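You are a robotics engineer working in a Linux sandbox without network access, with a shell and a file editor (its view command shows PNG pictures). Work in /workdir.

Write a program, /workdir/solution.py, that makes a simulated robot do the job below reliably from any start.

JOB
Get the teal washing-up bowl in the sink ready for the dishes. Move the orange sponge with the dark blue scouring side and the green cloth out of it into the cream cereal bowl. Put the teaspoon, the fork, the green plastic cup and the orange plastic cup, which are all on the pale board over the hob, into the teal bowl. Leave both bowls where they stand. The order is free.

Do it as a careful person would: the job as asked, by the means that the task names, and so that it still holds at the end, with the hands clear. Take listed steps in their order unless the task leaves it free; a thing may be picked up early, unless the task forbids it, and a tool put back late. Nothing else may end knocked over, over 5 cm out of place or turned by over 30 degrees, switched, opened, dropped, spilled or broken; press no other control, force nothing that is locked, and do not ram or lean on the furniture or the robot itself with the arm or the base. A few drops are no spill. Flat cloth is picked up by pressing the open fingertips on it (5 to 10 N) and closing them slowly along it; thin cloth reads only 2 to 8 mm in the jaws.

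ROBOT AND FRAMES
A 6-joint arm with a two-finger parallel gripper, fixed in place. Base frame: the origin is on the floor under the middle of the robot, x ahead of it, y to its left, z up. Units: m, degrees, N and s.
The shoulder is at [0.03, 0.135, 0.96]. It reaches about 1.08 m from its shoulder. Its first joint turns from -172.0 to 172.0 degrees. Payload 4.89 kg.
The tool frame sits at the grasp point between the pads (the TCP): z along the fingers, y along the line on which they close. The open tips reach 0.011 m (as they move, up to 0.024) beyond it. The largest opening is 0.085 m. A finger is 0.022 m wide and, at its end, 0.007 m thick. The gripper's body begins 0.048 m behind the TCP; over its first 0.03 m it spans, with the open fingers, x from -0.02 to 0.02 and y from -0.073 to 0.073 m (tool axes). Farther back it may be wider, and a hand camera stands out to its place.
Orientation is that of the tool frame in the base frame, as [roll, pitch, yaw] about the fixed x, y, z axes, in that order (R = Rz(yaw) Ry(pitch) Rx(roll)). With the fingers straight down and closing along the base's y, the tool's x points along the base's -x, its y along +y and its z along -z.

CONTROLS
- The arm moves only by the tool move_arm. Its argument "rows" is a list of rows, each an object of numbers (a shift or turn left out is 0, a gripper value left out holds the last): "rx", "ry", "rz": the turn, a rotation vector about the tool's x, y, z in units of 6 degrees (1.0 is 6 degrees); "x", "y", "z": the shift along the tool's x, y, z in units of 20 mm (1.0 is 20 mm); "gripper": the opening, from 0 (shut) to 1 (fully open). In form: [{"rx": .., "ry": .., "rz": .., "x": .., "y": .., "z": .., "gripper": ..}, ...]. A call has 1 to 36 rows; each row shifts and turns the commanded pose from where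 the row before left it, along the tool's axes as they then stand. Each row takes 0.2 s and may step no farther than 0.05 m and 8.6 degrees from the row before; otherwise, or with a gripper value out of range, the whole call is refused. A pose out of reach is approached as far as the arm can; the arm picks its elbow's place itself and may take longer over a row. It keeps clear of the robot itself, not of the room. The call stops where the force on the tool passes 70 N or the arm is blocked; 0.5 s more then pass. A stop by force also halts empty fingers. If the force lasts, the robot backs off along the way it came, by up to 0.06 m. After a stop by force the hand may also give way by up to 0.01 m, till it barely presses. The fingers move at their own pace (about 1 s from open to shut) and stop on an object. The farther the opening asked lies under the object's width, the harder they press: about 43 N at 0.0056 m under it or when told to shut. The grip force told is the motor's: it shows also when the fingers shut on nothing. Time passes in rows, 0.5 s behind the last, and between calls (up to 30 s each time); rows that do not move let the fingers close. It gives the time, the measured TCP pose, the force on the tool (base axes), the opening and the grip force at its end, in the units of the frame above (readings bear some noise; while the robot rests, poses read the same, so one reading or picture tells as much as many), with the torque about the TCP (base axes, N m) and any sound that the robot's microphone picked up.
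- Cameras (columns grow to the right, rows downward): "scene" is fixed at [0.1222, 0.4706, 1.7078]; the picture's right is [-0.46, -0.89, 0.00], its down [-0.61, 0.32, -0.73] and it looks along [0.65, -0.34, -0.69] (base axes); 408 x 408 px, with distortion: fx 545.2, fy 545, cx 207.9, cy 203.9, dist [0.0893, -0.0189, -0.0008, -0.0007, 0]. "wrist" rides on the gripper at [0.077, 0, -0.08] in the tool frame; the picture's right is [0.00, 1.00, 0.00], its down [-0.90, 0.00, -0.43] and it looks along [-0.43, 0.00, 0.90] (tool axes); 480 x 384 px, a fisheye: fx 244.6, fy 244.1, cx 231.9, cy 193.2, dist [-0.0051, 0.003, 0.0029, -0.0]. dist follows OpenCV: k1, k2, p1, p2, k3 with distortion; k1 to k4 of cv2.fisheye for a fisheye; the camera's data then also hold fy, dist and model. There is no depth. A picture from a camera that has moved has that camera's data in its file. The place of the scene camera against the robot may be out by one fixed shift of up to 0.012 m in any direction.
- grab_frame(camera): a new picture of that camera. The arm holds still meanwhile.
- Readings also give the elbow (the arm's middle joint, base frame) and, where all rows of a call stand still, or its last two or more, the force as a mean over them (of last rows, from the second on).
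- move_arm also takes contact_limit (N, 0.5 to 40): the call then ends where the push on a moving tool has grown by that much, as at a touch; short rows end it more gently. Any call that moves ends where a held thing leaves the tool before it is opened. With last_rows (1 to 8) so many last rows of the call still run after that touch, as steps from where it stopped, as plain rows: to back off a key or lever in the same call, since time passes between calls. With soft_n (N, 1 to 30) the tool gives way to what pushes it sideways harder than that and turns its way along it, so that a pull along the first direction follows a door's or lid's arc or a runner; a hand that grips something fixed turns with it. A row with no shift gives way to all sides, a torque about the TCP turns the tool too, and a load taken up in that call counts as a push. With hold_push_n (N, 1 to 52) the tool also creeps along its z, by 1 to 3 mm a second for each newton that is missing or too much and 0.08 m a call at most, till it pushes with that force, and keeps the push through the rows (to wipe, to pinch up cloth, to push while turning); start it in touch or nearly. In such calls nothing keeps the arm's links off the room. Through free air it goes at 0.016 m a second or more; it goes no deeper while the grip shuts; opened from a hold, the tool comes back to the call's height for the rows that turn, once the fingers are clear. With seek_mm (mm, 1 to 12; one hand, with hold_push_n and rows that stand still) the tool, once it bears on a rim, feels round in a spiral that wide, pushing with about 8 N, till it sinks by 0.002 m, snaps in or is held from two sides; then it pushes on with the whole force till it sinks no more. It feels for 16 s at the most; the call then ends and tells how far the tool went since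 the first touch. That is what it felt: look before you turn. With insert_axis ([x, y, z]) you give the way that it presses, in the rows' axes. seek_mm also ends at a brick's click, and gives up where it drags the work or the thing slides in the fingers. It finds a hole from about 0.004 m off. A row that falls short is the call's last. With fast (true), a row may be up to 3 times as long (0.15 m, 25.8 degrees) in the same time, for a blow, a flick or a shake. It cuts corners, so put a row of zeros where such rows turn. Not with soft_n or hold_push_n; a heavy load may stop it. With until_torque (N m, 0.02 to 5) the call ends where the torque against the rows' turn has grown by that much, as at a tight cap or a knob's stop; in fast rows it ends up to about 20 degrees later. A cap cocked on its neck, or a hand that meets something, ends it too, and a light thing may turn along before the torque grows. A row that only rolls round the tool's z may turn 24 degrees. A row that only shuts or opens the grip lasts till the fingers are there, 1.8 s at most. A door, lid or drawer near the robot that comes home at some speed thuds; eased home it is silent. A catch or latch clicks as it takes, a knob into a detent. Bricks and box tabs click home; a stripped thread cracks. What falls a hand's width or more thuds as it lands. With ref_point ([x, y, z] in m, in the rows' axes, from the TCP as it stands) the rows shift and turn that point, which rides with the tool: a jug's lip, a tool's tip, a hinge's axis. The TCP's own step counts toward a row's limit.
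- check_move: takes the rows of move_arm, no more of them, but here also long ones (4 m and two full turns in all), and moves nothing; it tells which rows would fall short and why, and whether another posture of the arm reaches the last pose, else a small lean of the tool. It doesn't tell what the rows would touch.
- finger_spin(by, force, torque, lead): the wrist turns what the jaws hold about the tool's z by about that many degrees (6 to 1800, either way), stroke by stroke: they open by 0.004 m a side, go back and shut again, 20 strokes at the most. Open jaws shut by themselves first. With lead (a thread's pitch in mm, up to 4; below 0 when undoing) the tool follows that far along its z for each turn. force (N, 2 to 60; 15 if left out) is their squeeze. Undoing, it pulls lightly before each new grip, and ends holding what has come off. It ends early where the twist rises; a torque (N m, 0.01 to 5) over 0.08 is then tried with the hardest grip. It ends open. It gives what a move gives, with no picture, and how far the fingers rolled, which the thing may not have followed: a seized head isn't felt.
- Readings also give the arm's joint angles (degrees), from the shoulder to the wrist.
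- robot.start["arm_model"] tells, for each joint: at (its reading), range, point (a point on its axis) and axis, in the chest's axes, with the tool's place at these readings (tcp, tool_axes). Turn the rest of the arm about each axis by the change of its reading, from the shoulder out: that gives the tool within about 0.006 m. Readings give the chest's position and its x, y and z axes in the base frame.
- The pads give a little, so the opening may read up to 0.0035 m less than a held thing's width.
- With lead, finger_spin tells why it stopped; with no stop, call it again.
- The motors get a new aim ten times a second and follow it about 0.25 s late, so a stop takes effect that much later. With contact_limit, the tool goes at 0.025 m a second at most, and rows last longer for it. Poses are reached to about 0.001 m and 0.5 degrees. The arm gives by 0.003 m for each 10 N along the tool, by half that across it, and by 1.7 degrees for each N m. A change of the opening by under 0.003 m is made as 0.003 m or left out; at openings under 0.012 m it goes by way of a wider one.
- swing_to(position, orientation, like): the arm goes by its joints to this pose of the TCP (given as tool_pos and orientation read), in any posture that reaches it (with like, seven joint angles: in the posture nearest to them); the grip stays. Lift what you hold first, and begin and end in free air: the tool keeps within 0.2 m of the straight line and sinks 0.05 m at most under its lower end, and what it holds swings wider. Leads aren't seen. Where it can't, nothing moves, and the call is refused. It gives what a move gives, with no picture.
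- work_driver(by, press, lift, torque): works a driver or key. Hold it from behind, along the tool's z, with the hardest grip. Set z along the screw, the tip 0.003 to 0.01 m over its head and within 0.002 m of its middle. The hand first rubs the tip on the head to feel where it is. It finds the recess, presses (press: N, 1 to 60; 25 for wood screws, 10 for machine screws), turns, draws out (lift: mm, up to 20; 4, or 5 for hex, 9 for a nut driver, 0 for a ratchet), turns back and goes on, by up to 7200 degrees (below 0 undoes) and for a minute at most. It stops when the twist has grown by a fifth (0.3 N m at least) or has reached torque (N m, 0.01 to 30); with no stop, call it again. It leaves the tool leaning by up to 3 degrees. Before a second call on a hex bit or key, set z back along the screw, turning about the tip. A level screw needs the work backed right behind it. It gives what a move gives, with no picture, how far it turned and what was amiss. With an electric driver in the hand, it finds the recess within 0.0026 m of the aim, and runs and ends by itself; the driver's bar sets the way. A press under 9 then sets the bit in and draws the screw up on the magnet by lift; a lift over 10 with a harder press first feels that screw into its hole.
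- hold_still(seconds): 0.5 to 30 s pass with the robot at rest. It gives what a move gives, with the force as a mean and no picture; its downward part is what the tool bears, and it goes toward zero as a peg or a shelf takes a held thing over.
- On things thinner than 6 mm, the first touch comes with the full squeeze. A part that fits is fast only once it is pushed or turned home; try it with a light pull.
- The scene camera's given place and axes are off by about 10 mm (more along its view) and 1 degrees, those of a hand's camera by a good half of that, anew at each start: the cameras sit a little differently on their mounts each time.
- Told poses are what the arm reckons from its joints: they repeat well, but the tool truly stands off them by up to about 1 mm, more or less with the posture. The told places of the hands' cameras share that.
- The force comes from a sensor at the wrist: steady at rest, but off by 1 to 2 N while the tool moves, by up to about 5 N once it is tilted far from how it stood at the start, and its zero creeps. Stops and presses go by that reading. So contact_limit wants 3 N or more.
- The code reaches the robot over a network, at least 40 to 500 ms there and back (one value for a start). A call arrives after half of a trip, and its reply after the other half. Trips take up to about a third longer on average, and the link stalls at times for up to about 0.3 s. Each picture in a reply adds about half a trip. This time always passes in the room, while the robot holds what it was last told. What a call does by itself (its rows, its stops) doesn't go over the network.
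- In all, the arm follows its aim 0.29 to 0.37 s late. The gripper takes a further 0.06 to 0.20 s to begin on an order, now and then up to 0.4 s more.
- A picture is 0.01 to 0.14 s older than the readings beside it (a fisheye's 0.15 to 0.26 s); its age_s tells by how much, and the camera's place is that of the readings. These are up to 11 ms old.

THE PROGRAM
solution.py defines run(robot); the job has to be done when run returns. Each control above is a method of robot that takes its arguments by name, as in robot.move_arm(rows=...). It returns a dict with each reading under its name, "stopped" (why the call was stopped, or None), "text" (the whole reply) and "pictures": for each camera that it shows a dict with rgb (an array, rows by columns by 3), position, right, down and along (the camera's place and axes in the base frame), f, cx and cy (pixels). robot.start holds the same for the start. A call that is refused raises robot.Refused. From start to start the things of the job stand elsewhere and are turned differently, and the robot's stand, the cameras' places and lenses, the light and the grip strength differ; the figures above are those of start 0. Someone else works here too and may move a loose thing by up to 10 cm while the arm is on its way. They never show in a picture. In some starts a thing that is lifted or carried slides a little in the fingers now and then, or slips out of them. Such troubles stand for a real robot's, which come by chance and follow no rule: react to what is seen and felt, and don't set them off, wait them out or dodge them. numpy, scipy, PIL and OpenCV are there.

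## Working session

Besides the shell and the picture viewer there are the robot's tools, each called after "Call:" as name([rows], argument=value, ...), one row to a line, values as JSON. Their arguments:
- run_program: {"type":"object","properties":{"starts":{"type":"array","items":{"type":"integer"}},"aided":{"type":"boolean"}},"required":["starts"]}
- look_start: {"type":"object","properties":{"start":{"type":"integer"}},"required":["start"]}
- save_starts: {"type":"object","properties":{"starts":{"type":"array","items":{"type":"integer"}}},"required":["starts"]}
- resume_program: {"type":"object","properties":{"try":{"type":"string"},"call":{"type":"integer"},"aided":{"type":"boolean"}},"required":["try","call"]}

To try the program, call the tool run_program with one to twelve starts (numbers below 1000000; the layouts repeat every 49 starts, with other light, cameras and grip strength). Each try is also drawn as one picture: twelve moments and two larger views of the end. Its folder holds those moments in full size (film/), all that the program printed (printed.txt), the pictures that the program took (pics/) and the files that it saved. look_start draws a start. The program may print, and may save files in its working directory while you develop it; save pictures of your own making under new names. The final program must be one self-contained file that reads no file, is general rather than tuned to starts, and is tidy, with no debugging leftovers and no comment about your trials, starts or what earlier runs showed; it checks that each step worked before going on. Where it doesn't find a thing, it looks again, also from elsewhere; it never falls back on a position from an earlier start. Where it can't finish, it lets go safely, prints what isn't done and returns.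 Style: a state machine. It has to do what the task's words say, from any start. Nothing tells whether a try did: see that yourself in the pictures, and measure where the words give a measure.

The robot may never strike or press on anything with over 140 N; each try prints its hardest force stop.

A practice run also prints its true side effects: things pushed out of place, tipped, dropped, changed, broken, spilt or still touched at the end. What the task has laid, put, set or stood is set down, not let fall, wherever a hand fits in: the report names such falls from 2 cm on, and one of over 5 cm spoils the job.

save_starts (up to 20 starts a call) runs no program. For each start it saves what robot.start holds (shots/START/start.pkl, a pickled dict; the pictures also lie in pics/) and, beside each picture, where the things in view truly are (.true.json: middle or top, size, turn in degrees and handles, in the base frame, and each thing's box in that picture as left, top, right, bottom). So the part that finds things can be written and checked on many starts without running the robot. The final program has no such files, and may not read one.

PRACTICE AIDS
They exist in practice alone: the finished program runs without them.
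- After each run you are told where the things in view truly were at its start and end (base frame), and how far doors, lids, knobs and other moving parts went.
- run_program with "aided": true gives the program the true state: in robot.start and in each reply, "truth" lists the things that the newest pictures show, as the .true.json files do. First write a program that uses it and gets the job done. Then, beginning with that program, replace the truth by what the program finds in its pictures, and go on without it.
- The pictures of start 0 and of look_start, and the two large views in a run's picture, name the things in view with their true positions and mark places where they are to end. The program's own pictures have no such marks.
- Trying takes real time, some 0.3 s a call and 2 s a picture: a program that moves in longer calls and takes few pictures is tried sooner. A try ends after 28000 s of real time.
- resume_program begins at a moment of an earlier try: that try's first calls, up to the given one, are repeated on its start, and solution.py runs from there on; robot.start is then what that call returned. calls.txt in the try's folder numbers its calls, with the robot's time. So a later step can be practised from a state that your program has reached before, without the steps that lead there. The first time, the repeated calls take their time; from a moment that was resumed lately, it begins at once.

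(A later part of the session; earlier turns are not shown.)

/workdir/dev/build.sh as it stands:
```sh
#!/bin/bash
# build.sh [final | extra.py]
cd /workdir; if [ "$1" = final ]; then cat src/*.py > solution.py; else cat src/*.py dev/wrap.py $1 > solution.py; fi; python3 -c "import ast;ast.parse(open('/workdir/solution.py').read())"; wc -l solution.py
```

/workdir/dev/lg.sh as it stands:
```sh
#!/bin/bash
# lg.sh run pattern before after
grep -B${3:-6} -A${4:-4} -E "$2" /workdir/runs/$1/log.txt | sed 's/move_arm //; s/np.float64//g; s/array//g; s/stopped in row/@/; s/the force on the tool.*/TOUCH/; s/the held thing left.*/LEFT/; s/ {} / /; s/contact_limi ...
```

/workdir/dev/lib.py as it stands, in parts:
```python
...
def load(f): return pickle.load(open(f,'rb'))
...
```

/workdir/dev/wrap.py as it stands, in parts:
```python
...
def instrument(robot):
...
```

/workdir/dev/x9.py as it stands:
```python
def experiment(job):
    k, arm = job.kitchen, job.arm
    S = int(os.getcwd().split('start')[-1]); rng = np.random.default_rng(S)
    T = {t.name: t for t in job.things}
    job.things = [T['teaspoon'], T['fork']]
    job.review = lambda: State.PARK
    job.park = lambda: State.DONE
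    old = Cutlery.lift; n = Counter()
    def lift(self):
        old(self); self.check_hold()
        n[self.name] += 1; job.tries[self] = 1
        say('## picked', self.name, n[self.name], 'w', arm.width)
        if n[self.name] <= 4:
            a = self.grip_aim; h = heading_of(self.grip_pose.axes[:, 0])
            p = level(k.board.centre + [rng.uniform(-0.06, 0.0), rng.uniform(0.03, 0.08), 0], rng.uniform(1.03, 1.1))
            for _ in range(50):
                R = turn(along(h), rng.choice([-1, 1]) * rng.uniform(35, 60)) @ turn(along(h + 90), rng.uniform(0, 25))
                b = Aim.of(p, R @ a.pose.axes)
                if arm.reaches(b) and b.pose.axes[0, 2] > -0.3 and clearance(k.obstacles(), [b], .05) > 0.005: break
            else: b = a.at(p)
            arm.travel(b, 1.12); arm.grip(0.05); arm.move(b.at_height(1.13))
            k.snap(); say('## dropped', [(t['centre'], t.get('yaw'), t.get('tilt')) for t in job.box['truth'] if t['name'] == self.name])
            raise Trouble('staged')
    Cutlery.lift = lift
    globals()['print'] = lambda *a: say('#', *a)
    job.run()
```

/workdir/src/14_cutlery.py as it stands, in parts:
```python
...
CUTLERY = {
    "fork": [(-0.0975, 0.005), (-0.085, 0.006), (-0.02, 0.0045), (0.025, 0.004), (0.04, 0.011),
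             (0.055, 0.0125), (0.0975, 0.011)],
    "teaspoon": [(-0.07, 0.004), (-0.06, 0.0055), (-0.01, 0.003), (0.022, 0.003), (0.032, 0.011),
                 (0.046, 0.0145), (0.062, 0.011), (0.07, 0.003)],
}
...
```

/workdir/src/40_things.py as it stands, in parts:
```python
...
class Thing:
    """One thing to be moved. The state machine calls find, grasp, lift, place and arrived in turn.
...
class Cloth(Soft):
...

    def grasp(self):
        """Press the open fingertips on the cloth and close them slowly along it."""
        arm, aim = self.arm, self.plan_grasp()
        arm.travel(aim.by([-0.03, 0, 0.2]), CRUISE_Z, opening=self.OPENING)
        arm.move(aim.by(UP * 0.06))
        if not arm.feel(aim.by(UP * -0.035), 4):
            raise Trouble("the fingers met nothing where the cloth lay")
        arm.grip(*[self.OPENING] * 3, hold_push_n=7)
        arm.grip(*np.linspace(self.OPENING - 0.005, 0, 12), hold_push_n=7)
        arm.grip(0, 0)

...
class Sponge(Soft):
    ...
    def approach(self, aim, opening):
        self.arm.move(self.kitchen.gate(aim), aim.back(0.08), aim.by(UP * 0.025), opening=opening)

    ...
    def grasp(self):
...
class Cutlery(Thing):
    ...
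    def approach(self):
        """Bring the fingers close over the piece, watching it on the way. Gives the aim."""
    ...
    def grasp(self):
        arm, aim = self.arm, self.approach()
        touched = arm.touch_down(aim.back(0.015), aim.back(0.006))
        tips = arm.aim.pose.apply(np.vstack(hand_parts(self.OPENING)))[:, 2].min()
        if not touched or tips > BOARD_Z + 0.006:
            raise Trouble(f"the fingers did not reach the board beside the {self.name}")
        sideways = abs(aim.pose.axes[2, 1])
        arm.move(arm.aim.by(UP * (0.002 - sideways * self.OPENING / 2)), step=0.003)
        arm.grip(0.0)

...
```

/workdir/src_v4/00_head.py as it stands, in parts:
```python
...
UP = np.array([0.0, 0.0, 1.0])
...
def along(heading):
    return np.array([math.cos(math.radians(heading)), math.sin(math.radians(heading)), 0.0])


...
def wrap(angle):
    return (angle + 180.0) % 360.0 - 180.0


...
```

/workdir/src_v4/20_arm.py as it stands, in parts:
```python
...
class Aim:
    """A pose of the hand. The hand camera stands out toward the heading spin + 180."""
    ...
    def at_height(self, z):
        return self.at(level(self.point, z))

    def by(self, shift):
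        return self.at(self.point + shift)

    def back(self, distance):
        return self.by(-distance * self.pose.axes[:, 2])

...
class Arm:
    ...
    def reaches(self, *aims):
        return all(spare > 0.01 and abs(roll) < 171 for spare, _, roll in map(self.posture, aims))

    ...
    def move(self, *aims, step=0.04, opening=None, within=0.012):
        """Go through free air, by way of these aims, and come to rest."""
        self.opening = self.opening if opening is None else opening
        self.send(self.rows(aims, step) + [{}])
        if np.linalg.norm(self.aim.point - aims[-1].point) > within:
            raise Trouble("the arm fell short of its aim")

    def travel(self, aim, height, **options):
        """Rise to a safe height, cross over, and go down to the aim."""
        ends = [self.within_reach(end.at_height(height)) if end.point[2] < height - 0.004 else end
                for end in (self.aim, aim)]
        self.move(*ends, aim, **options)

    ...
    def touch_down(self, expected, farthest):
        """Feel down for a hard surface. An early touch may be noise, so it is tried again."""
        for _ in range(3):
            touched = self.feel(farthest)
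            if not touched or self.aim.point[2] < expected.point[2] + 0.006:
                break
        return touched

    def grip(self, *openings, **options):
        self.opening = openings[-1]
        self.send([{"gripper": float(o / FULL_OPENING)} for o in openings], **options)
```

```bash
cd /workdir; dev/lg.sh 039_start9 'GRASP: the teaspoon is not' 6 3 | head -22 | cut -c1-150; echo; dev/lg.sh 039_start42 'LIFT: stop' 7 1 | cut -c1-150 | head -32; grep -A14 "dropped.*0.893" runs/039_start42/log.txt | cut -c1-140
```

```text
36 3 t 75.7 [0.7913, 0.3515, 0.9607] F [0.5, 0.3, 0.5] w 0.0244 0.1  
37 picture 15 wrist
38 7 {'cl': 3.0} t 78.2 [0.7912, 0.3507, 0.9362] F [0.4, 0.4, 1.0] w 0.0244 0.0 @ 7: TOUCH
39 2 t 79.5 [0.7912, 0.3503, 0.938] F [0.4, 0.1, 0.1] w 0.0244 0.0  
40 1 t 81.1 [0.7912, 0.3508, 0.9399] F [-0.4, 0.6, 3.5] w 0.0 19.9  
# grip teaspoon [0.7912 0.3508 0.9399] 19 0 109 pose (([0.7957, 0.3524, 0.919 ]), -161)
# GRASP: the teaspoon is not in the hand
41 11 t 82.3 [0.791, 0.3505, 0.98] F [0.2, 0.2, -0.3] w 0.0 24.4 @ 3: LEFT
# RECOVER: @ 3: LEFT
42 9 t 84.9 [0.7869, 0.3483, 1.1203] F [0.1, 0.3, -0.2] w 0.0 24.5  
--
52 3 t 110.7 [0.7937, 0.3527, 0.9602] F [-0.1, 0.2, 0.5] w 0.0236 0.1  
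53 picture 20 wrist
54 7 {'cl': 3.0} t 113.2 [0.7937, 0.3526, 0.9358] F [0.1, 0.1, 1.3] w 0.0236 0.1 @ 7: TOUCH
55 2 t 114.4 [0.7935, 0.3525, 0.938] F [0.0, 0.2, -0.1] w 0.0236 0.0  
56 1 t 116.0 [0.7936, 0.3528, 0.9399] F [-0.2, 0.1, 2.7] w 0.0 19.9  
# grip teaspoon [0.7936 0.3528 0.9399] 16 0 16 pose (([0.7987, 0.3539, 0.919 ]), -164)
# GRASP: the teaspoon is not in the hand
57 11 t 117.2 [0.7937, 0.3524, 0.9763] F [0.0, 0.5, -0.4] w 0.0 24.7 @ 3: LEFT
# RECOVER: @ 3: LEFT
58 9 t 119.8 [0.7885, 0.3506, 1.1196] F [0.1, 0.4, -0.4] w 0.0 24.4  
--

108 3 t 226.7 [0.84, 0.2543, 0.9604] F [0.0, 0.2, 0.3] w 0.0237 0.1  
109 picture 39 wrist
110 7 {'cl': 3.0} t 229.1 [0.8396, 0.2517, 0.937] F [0.0, 0.1, 0.8] w 0.0237 0.7 @ 7: TOUCH
111 2 t 230.3 [0.8396, 0.2518, 0.937] F [-0.2, 0.0, 0.7] w 0.0237 0.0  
112 1 t 231.7 [0.8395, 0.2518, 0.9371] F [-0.5, 0.0, 0.8] w 0.0072 23.9  
# grip fork [0.8395 0.2518 0.9371] -14 8 -104 pose (([0.8437, 0.2481, 0.919 ]), 166)
113 8 t 232.9 [0.8397, 0.2538, 0.9691] F [0.1, -0.1, -0.5] w 0.0 19.3 @ 4: LEFT
# LIFT: @ 4: LEFT
114 10 t 235.6 [0.8079, 0.2494, 1.1204] F [0.0, 0.2, -0.3] w 0.0 19.2  
--
124 3 t 258.9 [0.8393, 0.2508, 0.9611] F [-0.7, -0.2, 0.4] w 0.0237 0.1  
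125 picture 44 wrist
126 7 {'cl': 3.0} t 261.3 [0.8388, 0.2463, 0.9371] F [-0.4, 0.2, 0.8] w 0.0237 0.0 @ 7: TOUCH
127 2 t 262.5 [0.8388, 0.2464, 0.9371] F [-0.1, -0.2, 0.7] w 0.0237 0.0  
128 1 t 263.9 [0.838, 0.2472, 0.9373] F [-0.4, -0.5, 0.3] w 0.0072 24.0  
# grip fork [0.838  0.2472 0.9373] -16 8 -106 pose (([0.8422, 0.2436, 0.919 ]), 164)
129 8 t 265.1 [0.8382, 0.2492, 0.9665] F [-0.5, -0.1, -0.1] w 0.0 19.3 @ 3: LEFT
# LIFT: @ 3: LEFT
130 10 t 267.9 [0.8065, 0.245, 1.1198] F [-0.5, 0.1, -0.3] w 0.0 19.9  
--
140 3 t 291.2 [0.8376, 0.2488, 0.9605] F [-0.3, 0.1, 0.4] w 0.0243 0.0  
141 picture 49 wrist
142 7 {'cl': 3.0} t 293.9 [0.8361, 0.2454, 0.9371] F [0.5, 0.0, 0.9] w 0.0243 0.1 @ 7: TOUCH
143 2 t 295.0 [0.8361, 0.2455, 0.9371] F [0.2, 0.0, 0.7] w 0.0243 0.0  
144 1 t 296.4 [0.8366, 0.2456, 0.9374] F [-0.4, 0.2, 0.4] w 0.0072 23.6  
# grip fork [0.8366 0.2456 0.9374] -17 8 -108 pose (([0.8407, 0.2421, 0.919 ]), 163)
145 8 t 297.6 [0.8367, 0.2476, 0.9692] F [-0.6, -0.3, 0.1] w 0.0 17.4 @ 4: LEFT
# LIFT: @ 4: LEFT
146 10 t 300.5 [0.8104, 0.2449, 1.1199] F [-0.2, 0.0, 0.0] w 0.0 17.4  
## dropped [([0.893, 0.317, 0.918], 133.0, 177)]
# LIFT: staged
# Moving the teaspoon.
59 move_arm 26 {} t 129.3 [0.7979, 0.0878, 1.1404] F [0.4, 1.3, -0.4] w 0.0851 0.1  
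60 picture 22 wrist
61 move_arm 8 {} t 132.0 [0.8212, 0.2703, 1.1397] F [0.5, 0.3, -0.6] w 0.0851 0.1  
62 picture 23 wrist
63 move_arm 7 {} t 134.6 [0.6825, 0.2391, 1.1401] F [0.9, 0.6, -0.5] w 0.0851 0.0  
64 picture 24 wrist
65 move_arm 15 {} t 140.1 [0.8495, -0.1983, 1.0801] F [0.3, 1.2, -0.4] w 0.0851 0.0  
66 picture 25 wrist
# Moving the fork.
67 move_arm 29 {} t 147.3 [0.7922, 0.3612, 1.0509] F [-0.4, -0.1, 0.4] w 0.0851 0.0  
68 picture 26 wrist
69 move_arm 5 {} t 150.7 [0.7911, 0.3626, 1.0058] F [-0.5, -0.1, 0.5] w 0.024 0.0  
```

```bash
cd /workdir; python3 - <<'E'
import pickle,glob
seen=set()
for s in (42,9,7,8):
  for f in sorted(glob.glob(f'runs/039_start{s}/f*_wrist.pkl')):
    d=pickle.load(open(f,'rb'))
    for t in d['truth'] or []:
        if t['name'] in('fork','teaspoon') and t['centre'][2]<0.93 and t['centre'][2]>0.9:
            key=(t['name'],t.get('tilt'))
            if key not in seen:
                seen.add(key); print(f[5:22],{k:v for k,v in t.items() if k not in('box',)})
E
```

```text
039_start42/f01_w {'name': 'teaspoon', 'centre': [0.809, 0.271, 0.919], 'size': [0.14, 0.029, 0.014], 'yaw': -172.0, 'tilt': 0, 'foot_top_z': [0.912, 0.926], 'handles': [[0.828, 0.274, 0.919]]}
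039_start42/f01_w {'name': 'fork', 'centre': [0.773, 0.365, 0.923], 'size': [0.195, 0.025, 0.022], 'yaw': 175.0, 'tilt': 0, 'foot_top_z': [0.912, 0.934], 'handles': [[0.8, 0.363, 0.919]]}
039_start42/f09_w {'name': 'teaspoon', 'centre': [0.778, 0.317, 0.919], 'size': [0.14, 0.029, 0.014], 'yaw': 178.0, 'tilt': 13, 'foot_top_z': [0.908, 0.93], 'handles': [[0.798, 0.316, 0.919]]}
039_start42/f21_w {'name': 'teaspoon', 'centre': [0.893, 0.317, 0.918], 'size': [0.14, 0.029, 0.014], 'yaw': 133.0, 'tilt': 177, 'foot_top_z': [0.909, 0.928], 'handles': [[0.906, 0.302, 0.918]]}
039_start42/f28_w {'name': 'fork', 'centre': [0.849, 0.301, 0.924], 'size': [0.195, 0.025, 0.022], 'yaw': 156.0, 'tilt': 1, 'foot_top_z': [0.912, 0.936], 'handles': [[0.874, 0.29, 0.92]]}
039_start42/f34_w {'name': 'fork', 'centre': [0.844, 0.248, 0.914], 'size': [0.195, 0.025, 0.022], 'yaw': 166.0, 'tilt': 175, 'foot_top_z': [0.894, 0.934], 'handles': [[0.871, 0.242, 0.915]]}
039_start9/f10_wr {'name': 'teaspoon', 'centre': [0.799, 0.352, 0.917], 'size': [0.14, 0.029, 0.014], 'yaw': -159.0, 'tilt': 165, 'foot_top_z': [0.899, 0.936], 'handles': [[0.817, 0.359, 0.915]]}
039_start9/f31_wr {'name': 'teaspoon', 'centre': [0.802, 0.352, 0.917], 'size': [0.14, 0.029, 0.014], 'yaw': -160.0, 'tilt': 166, 'foot_top_z': [0.899, 0.935], 'handles': [[0.82, 0.359, 0.915]]}
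039_start9/f38_wr {'name': 'teaspoon', 'centre': [0.84, 0.335, 0.919], 'size': [0.14, 0.029, 0.014], 'yaw': -133.0, 'tilt': 18, 'foot_top_z': [0.908, 0.931], 'handles': [[0.853, 0.349, 0.919]]}
039_start9/f66_wr {'name': 'teaspoon', 'centre': [0.841, 0.335, 0.919], 'size': [0.14, 0.029, 0.014], 'yaw': -126.0, 'tilt': 5, 'foot_top_z': [0.911, 0.927], 'handles': [[0.852, 0.351, 0.919]]}
039_start7/f10_wr {'name': 'teaspoon', 'centre': [0.85, 0.349, 0.92], 'size': [0.14, 0.029, 0.014], 'yaw': -178.0, 'tilt': 176, 'foot_top_z': [0.909, 0.931], 'handles': [[0.87, 0.349, 0.921]]}
039_start7/f16_wr {'name': 'teaspoon', 'centre': [0.701, 0.463, 0.916], 'size': [0.14, 0.029, 0.014], 'yaw': -103.0, 'tilt': 168, 'foot_top_z': [0.898, 0.935], 'handles': [[0.705, 0.482, 0.914]]}
039_start7/f23_wr {'name': 'teaspoon', 'centre': [0.68, 0.506, 0.906], 'size': [0.14, 0.029, 0.014], 'yaw': -127.0, 'tilt': 22, 'foot_top_z': [0.876, 0.937], 'handles': [[0.691, 0.521, 0.9]]}
039_start8/f40_wr {'name': 'fork', 'centre': [0.735, 0.352, 0.921], 'size': [0.195, 0.025, 0.022], 'yaw': 177.0, 'tilt': 99, 'foot_top_z': [0.902, 0.94], 'handles': [[0.763, 0.355, 0.92]]}
```

```bash
cd /workdir; ls shots | tr '\n' ' ' | cut -c1-200; echo; for s in 9 42 7; do grep -B2 -E "dropped.*(165|175|168)\)" runs/039_start$s/log.txt | cut -c1-100; done; sed -n 28,33p runs/039_start9/calls.txt | cut -c1-100; cat > dev/x10.py <<'E'

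def run(robot):
    S = int(re.findall(r'start(\d+)', os.getcwd())[-1])
    st = pickle.load(open(f'/workdir/shots/{S}/start.pkl', 'rb'))
    for key in ('arm_model', 'chest position'):
        if key not in robot.start: robot.start[key] = st[key]
    job = instrument(robot)
    try: trial(job, S)
    except Exception: builtins.print(traceback.format_exc()[-600:])
import re
def trial(job, S):
    k, arm = job.kitchen, job.arm
    def truth():
        job.robot.grab_frame(camera='scene')
        ts = [t for t in job.box['truth'] if t['name'] in CUTLERY and t.get('tilt', 0) > 90]
        return ts[0] if ts else None
    job.robot.grab_frame(camera='wrist'); t = [t for t in job.box['truth'] if t['name'] in CUTLERY and t.get('tilt', 0) > 90][0]; name = t['name']
    for offset, lift in VARIANTS:
        job.robot.grab_frame(camera='wrist'); t = [t for t in job.box['truth'] if t['name'] == name][0]
        p = np.array(t['centre']) + offset * along(t['yaw']); p[2] = 0.921
        aim = max((Aim(p, t['yaw'] + f) for f in (0, 180)), key=lambda a: arm.reaches(a) - abs(wrap(a.spin)) / 400)
        arm.travel(aim.back(0.04), 1.06, opening=0.024)
        arm.touch_down(aim.back(0.015), aim.back(0.006)); z0 = arm.aim.point[2]
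        res = ''
        try:
            arm.move(arm.aim.by(UP * lift), step=0.003); arm.grip(0.0); g = arm.aim; w = arm.width
            arm.move(g.by(UP * 0.02), step=0.015)
            arm.move(g.by([0.0, -0.03, 0.025]), g.by([0, 0.03, 0.025]), g.by(UP * 0.02), step=0.045)
            res = f'held {arm.width}'
            arm.touch_down(g, g.by(UP * -0.003))
        except Trouble as e: res = 'LOST'
        arm.grip(0.024); arm.move(aim.at_height(1.06))
        builtins.print(name, t['centre'][2], t['tilt'], offset, lift, 'z', round(z0, 4), round(g.point[2], 4), 'w', w, res)
VARIANTS = [(0.015, 0), (0.005, 0), (0.015, -0.001), (0.005, -0.001), (0.015, 0.002), (0.02, 0), (-0.015, -0.001), (-0.035, -0.001)]
E
dev/build.sh dev/x10.py
```

```text
0 1 10 11 12 13 14 15 16 17 18 19 2 20 21 22 23 24 25 26 27 28 29 3 30 31 32 33 34 35 36 37 38 39 4 40 41 42 43 44 45 46 47 48 5 6 7 8 9 

25 move_arm 3 {} t 49.1 [0.7264, 0.3233, 1.1296] F [-0.4, -1.7, -0.5] w 0.0504 0.0  
26 picture 10 wrist | spoon [0.799, 0.352, 0.917] -159.0 165
## dropped [([0.799, 0.352, 0.917], -159.0, 165)]
--
159 move_arm 3 {} t 340.3 [0.7183, 0.3227, 1.1299] F [5.9, 0.8, -0.1] w 0.0499 0.0  
160 picture 50 wrist | fork [0.673, 0.395, 0.914] -16.0 175
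## dropped [([0.673, 0.395, 0.914], -16.0, 175)]
97 move_arm 3 {} t 203.9 [0.8109, 0.2943, 1.1298] F [2.1, 0.6, -0.7] w 0.0504 0.0  
98 picture 34 wrist | fork [0.844, 0.248, 0.914] 166.0 175
## dropped [([0.844, 0.248, 0.914], 166.0, 175)]
46 move_arm 3 {} t 95.3 [0.7256, 0.3506, 1.1298] F [0.3, -0.2, 1.1] w 0.0497 0.0  
47 picture 16 wrist | spoon [0.701, 0.463, 0.916] -103.0 168
## dropped [([0.701, 0.463, 0.916], -103.0, 168)]
--
140 move_arm 4 {} t 288.9 [0.7556, 0.3222, 1.1295] F [-2.7, 0.9, 0.8] w 0.0504 0.0  
141 picture 46 wrist | fork [0.755, 0.277, 0.914] -3.0 175
## dropped [([0.755, 0.277, 0.914], -3.0, 175)]
28 57.7 s grab_frame
29 60.4 s move_arm
30 60.6 s grab_frame
31 63.1 s move_arm
32 63.3 s grab_frame
33 70.9 s move_arm
1629 solution.py
```

Call:
resume_program(try="039_start9", call=25, aided=true)

```text
start 9: the program ran to its end; ended at 172 s after 79 calls; force stops 0; side effects: teaspoon was dropped, not set down; teaspoon was let fall 11 cm into its place; picture: runs/040_start9/film.png
truly, at the start (base frame, m): scouring sponge middle [0.845, -0.229, 0.819]; cereal bowl middle [0.683, 0.156, 0.946], turned 10.0 degrees; microfibre cloth middle [0.824, -0.138, 0.792], its own corners [[0.768, -0.074, 0.842], [0.739, -0.21, 0.805], [0.875, -0.146, 0.812], [0.897, -0.11, 0.824]], 41% lying open; teaspoon middle [0.641, 0.303, 0.919], turned -167.0 degrees; washing-up bowl middle [0.816, -0.161, 0.824], turned -87.0 degrees; fork middle [0.747, 0.377, 0.923], turned -92.0 degrees; plastic cup middle [0.868, 0.121, 0.962], turned -2.0 degrees; plastic cup middle [0.88, 0.422, 0.962], turned 43.0 degrees
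truly, at the end (base frame, m): scouring sponge middle [0.845, -0.229, 0.819]; cereal bowl middle [0.683, 0.156, 0.946], turned 10.0 degrees; microfibre cloth middle [0.824, -0.138, 0.792], its own corners [[0.768, -0.074, 0.842], [0.739, -0.21, 0.805], [0.875, -0.146, 0.812], [0.897, -0.11, 0.824]], 41% lying open; teaspoon middle [0.79, 0.341, 0.917], turned -150.0 degrees; washing-up bowl middle [0.816, -0.161, 0.824], turned -87.0 degrees; fork middle [0.743, 0.378, 0.923], turned -91.0 degrees; plastic cup middle [0.868, 0.121, 0.962], turned -2.0 degrees; plastic cup middle [0.881, 0.423, 0.962], turned 42.0 degrees; hob cover board middle [0.737, 0.279, 0.906], turned -93.0 degrees; flame guard middle [0.982, 0.264, 0.978], turned to 94.0 degrees (shut 0.0, open 94.0); sink plug middle [0.74, 0.575, 0.884], turned -90.0 degrees; sink plug's pull ring middle [0.73, 0.575, 0.887], turned to -0.0 degrees (shut 0.0, open 180.0); large ring knob middle [0.618, 0.28, 0.749], turned to 0.0 degrees (shut 0.0, open 150.0); rear ring knob middle [0.618, 0.19, 0.749], turned to 0.0 degrees (shut 0.0, open 150.0); dish brush middle [0.75, 0.78, 0.9], turned -87.0 degrees; folding leaf middle [1.079, 0.0, 1.091], turned to -0.0 degrees (shut 0.0, open 165.0)
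truly, parts that move: flame guard turns from 0 (shut) to 94 (open) degrees: 94 at the start, 94 to 94 on the way, 94 at the end; rear ring knob turns from 0 (shut) to 150 (open) degrees: 0 at the start, 0 to 0 on the way, 0 at the end; front ring knob turns from 0 (shut) to 150 (open) degrees: 0 at the start, 0 to 0 on the way, 0 at the end; folding leaf turns from 0 (shut) to 165 (open) degrees: -0 at the start, -0 to -0 on the way, -0 at the end; large ring knob turns from 0 (shut) to 150 (open) degrees: 0 at the start, 0 to 0 on the way, 0 at the end; tap spout turns from 0 (shut) to 90 (open) degrees: 0 at the start, 0 to 0 on the way, 0 at the end; sink plug's pull ring turns from 0 (shut) to 180 (open) degrees: -0 at the start, -0 to -0 on the way, -0 at the end; worktop lid turns from 0 (shut) to 97 (open) degrees: 97 at the start, 97 to 97 on the way, 97 at the end
teaspoon 0.917 165 0.015 0 z 0.9359 0.9361 w 0.0067 held 0.0065
teaspoon 0.917 165 0.005 0 z 0.9358 0.9361 w 0.0065 held 0.0065
teaspoon 0.917 166 0.015 -0.001 z 0.9359 0.9362 w 0.0067 held 0.0067
teaspoon 0.917 167 0.005 -0.001 z 0.9359 0.9362 w 0.0065 held 0.0065
teaspoon 0.917 168 0.015 0.002 z 0.9359 0.9389 w 0.0 LOST
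teaspoon 0.917 173 0.02 0 z 0.936 0.9363 w 0.0067 held 0.0067
teaspoon 0.917 173 -0.015 -0.001 z 0.936 0.9363 w 0.0076 held 0.0076
teaspoon 0.917 173 -0.035 -0.001 z 0.9358 0.9361 w 0.0084 held 0.0084
```

Call:
resume_program(try="039_start42", call=97, aided=true)

```text
start 42: the program ran to its end; ended at 330 s after 81 calls; force stops 0; side effects: teaspoon was dropped, not set down; fork was dropped, not set down; teaspoon was let fall 11 cm into its place; fork was let fall 13 cm into its place; picture: runs/041_start42/film.png
truly, at the start (base frame, m): scouring sponge middle [0.945, -0.279, 0.819]; cereal bowl middle [0.79, 0.13, 0.946], turned -90.0 degrees; microfibre cloth middle [0.924, -0.188, 0.792], its own corners [[0.868, -0.124, 0.842], [0.839, -0.26, 0.805], [0.975, -0.196, 0.812], [0.997, -0.16, 0.824]], 41% lying open; teaspoon middle [0.809, 0.271, 0.919], turned -172.0 degrees; washing-up bowl middle [0.916, -0.211, 0.824], turned -87.0 degrees; fork middle [0.773, 0.365, 0.923], turned 175.0 degrees; plastic cup middle [0.925, 0.073, 0.962], turned -162.0 degrees; plastic cup middle [0.947, 0.296, 0.962], turned -82.0 degrees
truly, at the end (base frame, m): scouring sponge middle [0.945, -0.279, 0.819]; cereal bowl middle [0.79, 0.13, 0.946], turned -90.0 degrees; microfibre cloth middle [0.924, -0.188, 0.792], its own corners [[0.868, -0.124, 0.842], [0.839, -0.26, 0.805], [0.975, -0.196, 0.812], [0.997, -0.16, 0.824]], 41% lying open; teaspoon middle [0.907, 0.323, 0.919], turned 118.0 degrees; washing-up bowl middle [0.916, -0.211, 0.824], turned -87.0 degrees; fork middle [0.801, 0.27, 0.914], turned 167.0 degrees; plastic cup middle [0.925, 0.073, 0.962], turned -162.0 degrees; plastic cup middle [0.962, 0.294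, 0.962], turned -76.0 degrees; hob cover board middle [0.837, 0.229, 0.906], turned -93.0 degrees; flame guard middle [1.082, 0.214, 0.978], turned to 94.0 degrees (shut 0.0, open 94.0); sink plug's pull ring middle [0.83, 0.525, 0.887], turned to -0.0 degrees (shut 0.0, open 180.0); sink plug middle [0.84, 0.525, 0.884], turned -90.0 degrees
truly, parts that move: flame guard turns from 0 (shut) to 94 (open) degrees: 94 at the start, 94 to 94 on the way, 94 at the end; rear ring knob turns from 0 (shut) to 150 (open) degrees: 0 at the start, 0 to 0 on the way, 0 at the end; front ring knob turns from 0 (shut) to 150 (open) degrees: 0 at the start, 0 to 0 on the way, 0 at the end; large ring knob turns from 0 (shut) to 150 (open) degrees: 0 at the start, 0 to 0 on the way, 0 at the end; folding leaf turns from 0 (shut) to 165 (open) degrees: -0 at the start, -0 to -0 on the way, -0 at the end; tap spout turns from 0 (shut) to 90 (open) degrees: 0 at the start, 0 to 0 on the way, 0 at the end; hot tap turns from 0 (shut) to 120 (open) degrees: 0 at the start, 0 to 0 on the way, 0 at the end; cold tap turns from 0 (shut) to 120 (open) degrees: 0 at the start, 0 to 0 on the way, 0 at the end
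fork 0.914 175 0.015 0 z 0.935 0.9353 w 0.0077 held 0.0077
fork 0.914 175 0.005 0 z 0.9351 0.9354 w 0.0072 held 0.0072
fork 0.914 175 0.015 -0.001 z 0.9349 0.9352 w 0.0072 held 0.0072
fork 0.914 175 0.005 -0.001 z 0.9349 0.9352 w 0.0077 held 0.0077
fork 0.914 175 0.015 0.002 z 0.935 0.9367 w 0.0072 held 0.0072
fork 0.914 175 0.02 0 z 0.9352 0.9355 w 0.0072 held 0.0072
fork 0.914 175 -0.015 -0.001 z 0.935 0.9354 w 0.0083 held 0.0083
fork 0.914 175 -0.035 -0.001 z 0.9351 0.9354 w 0.0096 held 0.0096
```

```bash
cd /workdir; python3 - <<'E'
def edit(p, pairs):
    s=open(p).read()
    for a,b in pairs:
        assert s.count(a)==1,(a,s.count(a)); s=s.replace(a,b)
    open(p,'w').write(s)
edit('src/40_things.py',[('''    def grasp(self):
        arm, aim = self.arm, self.approach()
''','''    def grasp(self):
        """Close the fingertips along the board, so that they also catch a handle that lies flat."""
        arm, aim = self.arm, self.approach()
'''),('''        arm.move(arm.aim.by(UP * (0.002 - sideways * self.OPENING / 2)), step=0.003)
''','''        arm.move(arm.aim.by(UP * -sideways * self.OPENING / 2), step=0.003)
''')])
edit('dev/x9.py',[("    Cutlery.lift = lift\n","""    Cutlery.lift = lift
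    Cutlery.arrived = lambda self: n[self.name] > 4
    ps = Thing.plan_straddle
    if S % 2: Thing.plan_straddle = lambda self, spots, opening, sides: ps(self, spots, opening, (15, -15) if n[self.name] % 2 else (8, -8, 15, -15))
"""),("rng.uniform(1.03, 1.1)","rng.uniform(1.0, 1.04)"),("rng.uniform(-0.06, 0.0), rng.uniform(0.03, 0.08)","rng.uniform(-0.04, -0.02), rng.uniform(0.05, 0.07)")])
E
dev/build.sh dev/x9.py
```

```text
1626 solution.py
```

Call:
run_program(starts=[7,8,9,12], aided=true)

```text
start 7: the program ran to its end; ended at 457 s after 206 calls; force stops 0; side effects: none; picture: runs/042_start7/film.png
truly, at the start (base frame, m): scouring sponge middle [0.895, -0.229, 0.819]; cereal bowl middle [0.721, 0.183, 0.946], turned 31.0 degrees; microfibre cloth middle [0.874, -0.138, 0.792], its own corners [[0.818, -0.074, 0.842], [0.789, -0.21, 0.805], [0.925, -0.146, 0.812], [0.947, -0.11, 0.824]], 41% lying open; teaspoon middle [0.763, 0.343, 0.919], turned 175.0 degrees; washing-up bowl middle [0.866, -0.16, 0.824], turned -87.0 degrees; fork middle [0.74, 0.42, 0.923], turned 0.0 degrees; plastic cup middle [0.923, 0.145, 0.962], turned 115.0 degrees; plastic cup middle [0.934, 0.428, 0.962], turned -83.0 degrees
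truly, at the end (base frame, m): scouring sponge middle [0.9, -0.24, 0.819]; cereal bowl middle [0.721, 0.183, 0.946], turned 31.0 degrees; microfibre cloth middle [0.876, -0.15, 0.79], its own corners [[0.827, -0.104, 0.834], [0.792, -0.222, 0.808], [0.918, -0.154, 0.813], [0.951, -0.122, 0.823]], 40% lying open; teaspoon middle [0.867, -0.154, 0.793], turned -79.0 degrees; washing-up bowl middle [0.869, -0.171, 0.824], turned -86.0 degrees; fork middle [0.869, -0.169, 0.834], turned -77.0 degrees; plastic cup middle [0.923, 0.145, 0.962], turned 115.0 degrees; plastic cup middle [0.934, 0.428, 0.962], turned -83.0 degrees; tap spout middle [1.04, -0.216, 0.982], turned to 0.0 degrees (shut 0.0, open 90.0); hot tap middle [1.051, -0.167, 0.876], turned to 0.0 degrees (shut 0.0, open 120.0); washing-up liquid bottle middle [0.871, -0.313, 0.795], turned 80.0 degrees; cold tap middle [1.051, -0.269, 0.877], turned to 0.0 degrees (shut 0.0, open 120.0); spout hinge middle [1.073, -0.217, 0.879], turned to 0.0 degrees (shut 0.0, open 88.0); folding leaf middle [1.129, 0.0, 1.091], turned to -0.0 degrees (shut 0.0, open 165.0); worktop lid middle [1.165, -0.003, 1.049], turned to 97.0 degrees (shut 0.0, open 97.0)
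truly, parts that move: flame guard turns from 0 (shut) to 94 (open) degrees: 94 at the start, 94 to 94 on the way, 94 at the end; rear ring knob turns from 0 (shut) to 150 (open) degrees: 0 at the start, 0 to 0 on the way, 0 at the end; large ring knob turns from 0 (shut) to 150 (open) degrees: 0 at the start, 0 to 0 on the way, 0 at the end; folding leaf turns from 0 (shut) to 165 (open) degrees: -0 at the start, -0 to -0 on the way, -0 at the end; sink plug's pull ring turns from 0 (shut) to 180 (open) degrees: -0 at the start, -0 to -0 on the way, -0 at the end; worktop lid turns from 0 (shut) to 97 (open) degrees: 97 at the start, 97 to 97 on the way, 97 at the end; tap spout turns from 0 (shut) to 90 (open) degrees: 0 at the start, 0 to 0 on the way, 0 at the end; hot tap turns from 0 (shut) to 120 (open) degrees: 0 at the start, 0 to 0 on the way, 0 at the end

start 8: the program ran to its end; ended at 466 s after 231 calls; force stops 0; side effects: none; picture: runs/042_start8/film.png
truly, at the start (base frame, m): scouring sponge middle [0.845, -0.229, 0.819]; cereal bowl middle [0.67, 0.189, 0.946], turned -16.0 degrees; microfibre cloth middle [0.824, -0.138, 0.792], its own corners [[0.768, -0.074, 0.842], [0.739, -0.21, 0.805], [0.875, -0.146, 0.812], [0.897, -0.11, 0.824]], 41% lying open; teaspoon middle [0.717, 0.326, 0.919], turned 14.0 degrees; washing-up bowl middle [0.816, -0.161, 0.824], turned -87.0 degrees; fork middle [0.664, 0.396, 0.923], turned -175.0 degrees; plastic cup middle [0.855, 0.146, 0.962], turned -141.0 degrees; plastic cup middle [0.861, 0.422, 0.962], turned -71.0 degrees
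truly, at the end (base frame, m): scouring sponge middle [0.848, -0.238, 0.819]; cereal bowl middle [0.67, 0.18, 0.946], turned -14.0 degrees; microfibre cloth middle [0.826, -0.148, 0.79], its own corners [[0.774, -0.084, 0.828], [0.74, -0.218, 0.807], [0.87, -0.153, 0.814], [0.9, -0.12, 0.824]], 40% lying open; teaspoon middle [0.811, -0.154, 0.789], turned -85.0 degrees; washing-up bowl middle [0.818, -0.169, 0.824], turned -87.0 degrees; fork middle [0.814, -0.17, 0.833], turned 97.0 degrees; plastic cup middle [0.855, 0.146, 0.962], turned -141.0 degrees; plastic cup middle [0.861, 0.422, 0.962], turned -71.0 degrees; tap spout middle [0.99, -0.216, 0.982], turned to 0.0 degrees (shut 0.0, open 90.0); hot tap middle [1.0, -0.167, 0.876], turned to 0.0 degrees (shut 0.0, open 120.0); bottle cap middle [0.722, -0.295, 0.795], turned 80.0 degrees; washing-up liquid bottle middle [0.82, -0.313, 0.795], turned 80.0 degrees; cold tap middle [1.0, -0.269, 0.877], turned to 0.0 degrees (shut 0.0, open 120.0); spout hinge middle [1.023, -0.217, 0.879], turned to 0.0 degrees (shut 0.0, open 88.0); folding leaf middle [1.079, 0.0, 1.091], turned to -0.0 degrees (shut 0.0, open 165.0); worktop lid middle [1.115, -0.003, 1.049], turned to 97.0 degrees (shut 0.0, open 97.0)
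truly, parts that move: flame guard turns from 0 (shut) to 94 (open) degrees: 94 at the start, 94 to 94 on the way, 94 at the end; rear ring knob turns from 0 (shut) to 150 (open) degrees: 0 at the start, 0 to 0 on the way, 0 at the end; front ring knob turns from 0 (shut) to 150 (open) degrees: 0 at the start, 0 to 0 on the way, 0 at the end; large ring knob turns from 0 (shut) to 150 (open) degrees: 0 at the start, 0 to 0 on the way, 0 at the end; folding leaf turns from 0 (shut) to 165 (open) degrees: -0 at the start, -0 to -0 on the way, -0 at the end; sink plug's pull ring turns from 0 (shut) to 180 (open) degrees: -0 at the start, -0 to -0 on the way, -0 at the end; worktop lid turns from 0 (shut) to 97 (open) degrees: 97 at the start, 97 to 97 on the way, 97 at the end; tap spout turns from 0 (shut) to 90 (open) degrees: 0 at the start, 0 to 0 on the way, 0 at the end

start 9: the program ran to its end; ended at 426 s after 204 calls; force stops 0; side effects: none; picture: runs/042_start9/film.png
truly, at the start (base frame, m): scouring sponge middle [0.845, -0.229, 0.819]; cereal bowl middle [0.683, 0.156, 0.946], turned 10.0 degrees; microfibre cloth middle [0.824, -0.138, 0.792], its own corners [[0.768, -0.074, 0.842], [0.739, -0.21, 0.805], [0.875, -0.146, 0.812], [0.897, -0.11, 0.824]], 41% lying open; teaspoon middle [0.641, 0.303, 0.919], turned -167.0 degrees; washing-up bowl middle [0.816, -0.161, 0.824], turned -87.0 degrees; fork middle [0.747, 0.377, 0.923], turned -92.0 degrees; plastic cup middle [0.868, 0.121, 0.962], turned -2.0 degrees; plastic cup middle [0.88, 0.422, 0.962], turned 43.0 degrees
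truly, at the end (base frame, m): scouring sponge middle [0.848, -0.248, 0.821]; cereal bowl middle [0.683, 0.156, 0.946], turned 10.0 degrees; microfibre cloth middle [0.843, -0.156, 0.79], its own corners [[0.789, -0.086, 0.829], [0.747, -0.218, 0.809], [0.881, -0.17, 0.814], [0.921, -0.145, 0.827]], 41% lying open; teaspoon middle [0.836, -0.155, 0.794], turned -79.0 degrees; washing-up bowl middle [0.829, -0.174, 0.824], turned -93.0 degrees; fork middle [0.819, -0.172, 0.844], turned -82.0 degrees; plastic cup middle [0.868, 0.121, 0.962], turned -2.0 degrees; plastic cup middle [0.881, 0.422, 0.962], turned 43.0 degrees; tap spout middle [0.99, -0.216, 0.982], turned to 0.0 degrees (shut 0.0, open 90.0); hot tap middle [1.0, -0.167, 0.876], turned to 0.0 degrees (shut 0.0, open 120.0); bottle cap middle [0.722, -0.296, 0.795], turned 80.0 degrees; washing-up liquid bottle middle [0.82, -0.313, 0.795], turned 80.0 degrees; cold tap middle [1.0, -0.269, 0.877], turned to 0.0 degrees (shut 0.0, open 120.0); spout hinge middle [1.023, -0.217, 0.879], turned to 0.0 degrees (shut 0.0, open 88.0); folding leaf middle [1.079, 0.0, 1.091], turned to -0.0 degrees (shut 0.0, open 165.0); worktop lid middle [1.115, -0.003, 1.049], turned to 97.0 degrees (shut 0.0, open 97.0)
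truly, parts that move: flame guard turns from 0 (shut) to 94 (open) degrees: 94 at the start, 94 to 94 on the way, 94 at the end; rear ring knob turns from 0 (shut) to 150 (open) degrees: 0 at the start, 0 to 0 on the way, 0 at the end; front ring knob turns from 0 (shut) to 150 (open) degrees: 0 at the start, 0 to 0 on the way, 0 at the end; folding leaf turns from 0 (shut) to 165 (open) degrees: -0 at the start, -0 to -0 on the way, -0 at the end; large ring knob turns from 0 (shut) to 150 (open) degrees: 0 at the start, 0 to 0 on the way, 0 at the end; tap spout turns from 0 (shut) to 90 (open) degrees: 0 at the start, 0 to 0 on the way, 0 at the end; sink plug's pull ring turns from 0 (shut) to 180 (open) degrees: -0 at the start, -0 to -0 on the way, -0 at the end; worktop lid turns from 0 (shut) to 97 (open) degrees: 97 at the start, 97 to 97 on the way, 97 at the end

start 12: the program ran to its end; ended at 527 s after 215 calls; force stops 0; side effects: teaspoon was dropped, not set down; teaspoon was let fall 9 cm into its place; fork was let fall 3 cm into its place; picture: runs/042_start12/film.png
truly, at the start (base frame, m): scouring sponge middle [0.895, -0.229, 0.819]; cereal bowl middle [0.741, 0.193, 0.946], turned 78.0 degrees; microfibre cloth middle [0.874, -0.138, 0.792], its own corners [[0.818, -0.074, 0.842], [0.789, -0.21, 0.805], [0.925, -0.146, 0.812], [0.947, -0.11, 0.824]], 41% lying open; teaspoon middle [0.722, 0.335, 0.919], turned -9.0 degrees; washing-up bowl middle [0.866, -0.16, 0.824], turned -87.0 degrees; fork middle [0.74, 0.42, 0.923], turned 0.0 degrees; plastic cup middle [0.925, 0.127, 0.962], turned 141.0 degrees; plastic cup middle [0.92, 0.403, 0.962], turned -122.0 degrees
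truly, at the end (base frame, m): scouring sponge middle [0.895, -0.229, 0.819]; cereal bowl middle [0.741, 0.193, 0.946], turned 78.0 degrees; microfibre cloth middle [0.874, -0.138, 0.792], its own corners [[0.818, -0.074, 0.842], [0.789, -0.21, 0.805], [0.925, -0.146, 0.812], [0.947, -0.11, 0.824]], 41% lying open; teaspoon middle [0.705, 0.408, 0.921], turned -53.0 degrees; washing-up bowl middle [0.866, -0.16, 0.824], turned -87.0 degrees; fork middle [0.723, 0.409, 0.923], turned -16.0 degrees; plastic cup middle [0.925, 0.127, 0.962], turned 141.0 degrees; plastic cup middle [0.92, 0.403, 0.962], turned -122.0 degrees; hob cover board middle [0.787, 0.279, 0.906], turned -93.0 degrees; sink plug's pull ring middle [0.779, 0.575, 0.887], turned to -0.0 degrees (shut 0.0, open 180.0); sink plug middle [0.79, 0.575, 0.884], turned -90.0 degrees; flame guard middle [1.032, 0.264, 0.978], turned to 94.0 degrees (shut 0.0, open 94.0); dish brush middle [0.8, 0.78, 0.9], turned -87.0 degrees
truly, parts that move: flame guard turns from 0 (shut) to 94 (open) degrees: 94 at the start, 94 to 94 on the way, 94 at the end; rear ring knob turns from 0 (shut) to 150 (open) degrees: 0 at the start, 0 to 0 on the way, 0 at the end; front ring knob turns from 0 (shut) to 150 (open) degrees: 0 at the start, 0 to 0 on the way, 0 at the end; large ring knob turns from 0 (shut) to 150 (open) degrees: 0 at the start, 0 to 0 on the way, 0 at the end; folding leaf turns from 0 (shut) to 165 (open) degrees: -0 at the start, -0 to -0 on the way, -0 at the end; sink plug's pull ring turns from 0 (shut) to 180 (open) degrees: -0 at the start, -0 to -0 on the way, -0 at the end; worktop lid turns from 0 (shut) to 97 (open) degrees: 97 at the start, 97 to 97 on the way, 97 at the end; tap spout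 turns from 0 (shut) to 90 (open) degrees: 0 at the start, 0 to 0 on the way, 0 at the end
```

```bash
cd /workdir; for s in 7 8 9 12; do echo == $s; grep -E "^#|Error" runs/042_start$s/log.txt | grep -v "grip\|cwd\|Moving\|staged" | sed 's/## picked/P/; s/## dropped/ ->/; s/the held thing left.*/LEFT/' | cut -c1-90 | tr '\n' ' '; echo; done
```

```text
== 7
P teaspoon 1 w 0.006  -> [([0.835, 0.356, 0.919], 166.0, 13)] P teaspoon 2 w 0.0065  -> [([0.836, 0.359, 0.92], -168.0, 176)] P teaspoon 3 w 0.0065  -> [([0.811, 0.354, 0.919], 166.0, 18)] P teaspoon 4 w 0.0031 # LIFT: the arm fell short of its aim P teaspoon 5 w 0.006 P fork 1 w 0.0108  -> [([0.744, 0.347, 0.923], -3.0, 0)] P fork 2 w 0.0031  -> [([0.741, 0.395, 0.914], 8.0, 175)] P fork 3 w 0.0077  -> [([0.755, 0.327, 0.923], -15.0, 0)] P fork 4 w 0.0077  -> [([0.719, 0.344, 0.923], 1.0, 0)] P fork 5 w 0.0096 # The job is done. 
== 8
P teaspoon 1 w 0.006  -> [([0.67, 0.307, 0.92], 25.0, 176)] P teaspoon 2 w 0.0064  -> [([0.669, 0.304, 0.919], 1.0, 0)] P teaspoon 3 w 0.006  -> [([0.636, 0.344, 0.92], -13.0, 176)] P teaspoon 4 w 0.006 # LIFT: the arm fell short of its aim P teaspoon 5 w 0.006 # LIFT: stopped in row 8: LEFT P fork 1 w 0.0072  -> [([0.743, 0.311, 0.923], -152.0, 0)] P fork 2 w 0.0072  -> [([0.731, 0.364, 0.921], -166.0, 99)] P fork 3 w 0.0032  -> [([0.744, 0.306, 0.923], -173.0, 0)] P fork 4 w 0.0076  -> [([0.735, 0.332, 0.923], -159.0, 0)] # LIFT: stopped in row 7: LEFT P fork 5 w 0.0072 # The job is done. 
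== 9
P teaspoon 1 w 0.006  -> [([0.762, 0.333, 0.919], -175.0, 0)] P teaspoon 2 w 0.0029  -> [([0.72, 0.303, 0.921], -152.0, 18)] P teaspoon 3 w 0.0065  -> [([0.732, 0.425, 0.921], 144.0, 18)] P teaspoon 4 w 0.0065  -> [([0.76, 0.333, 0.919], -180.0, 18)] P teaspoon 5 w 0.0024 P fork 1 w 0.0076  -> [([0.75, 0.347, 0.921], -71.0, 99)] P fork 2 w 0.0029  -> [([0.715, 0.377, 0.923], -58.0, 0)] P fork 3 w 0.0076  -> [([0.702, 0.358, 0.923], -77.0, 0)] P fork 4 w 0.0072  -> [([0.694, 0.356, 0.923], -84.0, 0)] P fork 5 w 0.0076 # The job is done. 
== 12
P teaspoon 1 w 0.006  -> [([0.703, 0.382, 0.92], -25.0, 176)] P teaspoon 2 w 0.0065  -> [([0.723, 0.431, 0.919], -49.0, 0)] # GRASP: the fingers did not reach the board beside the teaspoon # GRASP: the fingers did not reach the board beside the teaspoon # LIFT: stopped in row 8: LEFT # GRASP: the fingers did not reach the board beside the teaspoon # GRASP: the fingers did not reach the board beside the teaspoon # GRASP: the fingers did not reach the board beside the fork # GRASP: the fingers did not reach the board beside the fork # GRASP: the fingers did not reach the board beside the fork # GRASP: the fingers did not reach the board beside the fork # GRASP: the fingers did not reach the board beside the fork # GRASP: the fingers did not reach the board beside the fork # Not done, not seen in its bowl: teaspoon, fork. 
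```

```bash
cd /workdir; grep -A200 "0.723, 0.431, 0.919.*-49.0, 0)" runs/042_start12/log.txt | grep -E "TOUCH|touch|contact_limit|spoon \[|fork \[|grip |LIFT" | sed 's/move_arm //; s/np.float64//g; s/array//g; s/stopped in row/@/; s/the force on the tool.*//; s/{.contact_limit.: 3.0}//' | cut -c1-130 | head -30; grep -A14 "0.723, 0.431, 0.919.*-49.0, 0)" runs/042_start12/log.txt | grep picture
```

```text
# LIFT: staged
60 7  t 148.2 [0.7189, 0.4131, 0.9525] F [-0.4, -0.1, 1.9] w 0.0244 0.1 @ 4: 
61 6  t 149.5 [0.7192, 0.4132, 0.9522] F [-1.0, -0.2, 2.9] w 0.0244 0.0 @ 2: 
62 6  t 150.8 [0.719, 0.4128, 0.9521] F [-1.0, 0.1, 3.4] w 0.0239 0.0 @ 2: 
75 7  t 182.9 [0.7192, 0.4135, 0.9526] F [-0.4, 0.1, 1.4] w 0.0239 0.1 @ 4: 
76 6  t 184.2 [0.7193, 0.4134, 0.9522] F [-0.4, -1.0, 2.6] w 0.0239 0.1 @ 2: 
77 6  t 185.5 [0.7192, 0.4132, 0.9522] F [-1.2, -0.2, 2.8] w 0.0239 0.0 @ 2: 
91 7  t 228.2 [0.6811, 0.4192, 0.9354] F [-0.5, -0.2, 1.2] w 0.0237 0.0 @ 7: 
# grip teaspoon [0.681  0.4194 0.9357] -15 0 -105 pose (([0.7147, 0.4099, 0.919 ]), -15)
# LIFT: @ 8: the held thing left the tool; the commanded pose is now the measured one
97 picture 32 wrist | spoon [0.711, 0.407, 0.921] -59.0 5 | fork [0.723, 0.409, 0.923] -16.0 0
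108 7  t 269.1 [0.723, 0.4055, 0.9511] F [-0.4, 0.6, 2.1] w 0.0239 0.1 @ 4: 
109 6  t 270.3 [0.723, 0.4055, 0.9511] F [-0.2, 0.8, 2.5] w 0.0239 0.0 @ 2: 
110 6  t 271.7 [0.723, 0.4055, 0.951] F [-0.5, 0.9, 2.9] w 0.0239 0.1 @ 2: 
125 7  t 312.5 [0.7226, 0.4059, 0.9511] F [-0.2, 0.5, 1.6] w 0.0244 0.1 @ 4: 
126 6  t 313.8 [0.7225, 0.4059, 0.9511] F [-0.5, 0.5, 1.7] w 0.0244 0.0 @ 2: 
127 6  t 315.2 [0.7224, 0.4057, 0.951] F [-0.2, 0.3, 2.1] w 0.0244 0.0 @ 3: 
134 7  t 332.6 [0.7305, 0.4074, 0.9502] F [-0.1, 0.7, 2.4] w 0.0237 0.1 @ 4: 
135 5  t 333.9 [0.7304, 0.4073, 0.9502] F [-1.2, 0.2, 2.0] w 0.0237 0.0 @ 3: 
136 5  t 335.2 [0.7304, 0.4073, 0.9503] F [-0.2, -0.2, 1.6] w 0.0237 0.1 @ 2: 
149 7  t 365.8 [0.7389, 0.3945, 0.9529] F [0.0, 0.0, 0.1] w 0.0244 0.1 @ 4: 
150 6  t 367.1 [0.739, 0.3947, 0.9521] F [0.4, -0.7, 2.1] w 0.0244 0.1 @ 3: 
151 6  t 368.5 [0.7389, 0.3948, 0.952] F [0.1, -0.9, 0.9] w 0.0244 0.0 @ 2: 
154 picture 49 wrist | spoon [0.707, 0.405, 0.921] -53.0 12
164 7  t 403.5 [0.737, 0.3945, 0.9523] F [-0.1, -0.4, 0.9] w 0.0239 0.0 @ 4: 
165 6  t 404.8 [0.7373, 0.3949, 0.952] F [-0.5, -0.2, 0.5] w 0.0239 0.0 @ 2: 
166 6  t 406.1 [0.738, 0.395, 0.9513] F [-0.1, 0.2, 0.8] w 0.0239 0.0 @ 3: 
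181 7  t 448.5 [0.736, 0.3961, 0.9523] F [0.1, 0.0, 1.4] w 0.0237 0.1 @ 4: 
182 6  t 449.9 [0.7364, 0.3964, 0.9519] F [0.1, -0.5, 1.6] w 0.0237 0.1 @ 3: 
183 6  t 451.4 [0.736, 0.3966, 0.9518] F [-0.7, -0.3, 1.6] w 0.0237 0.2 @ 3: 
50 picture 17 wrist
52 picture 18 wrist
54 picture 19 wrist
56 picture 20 wrist
59 picture 21 wrist
```

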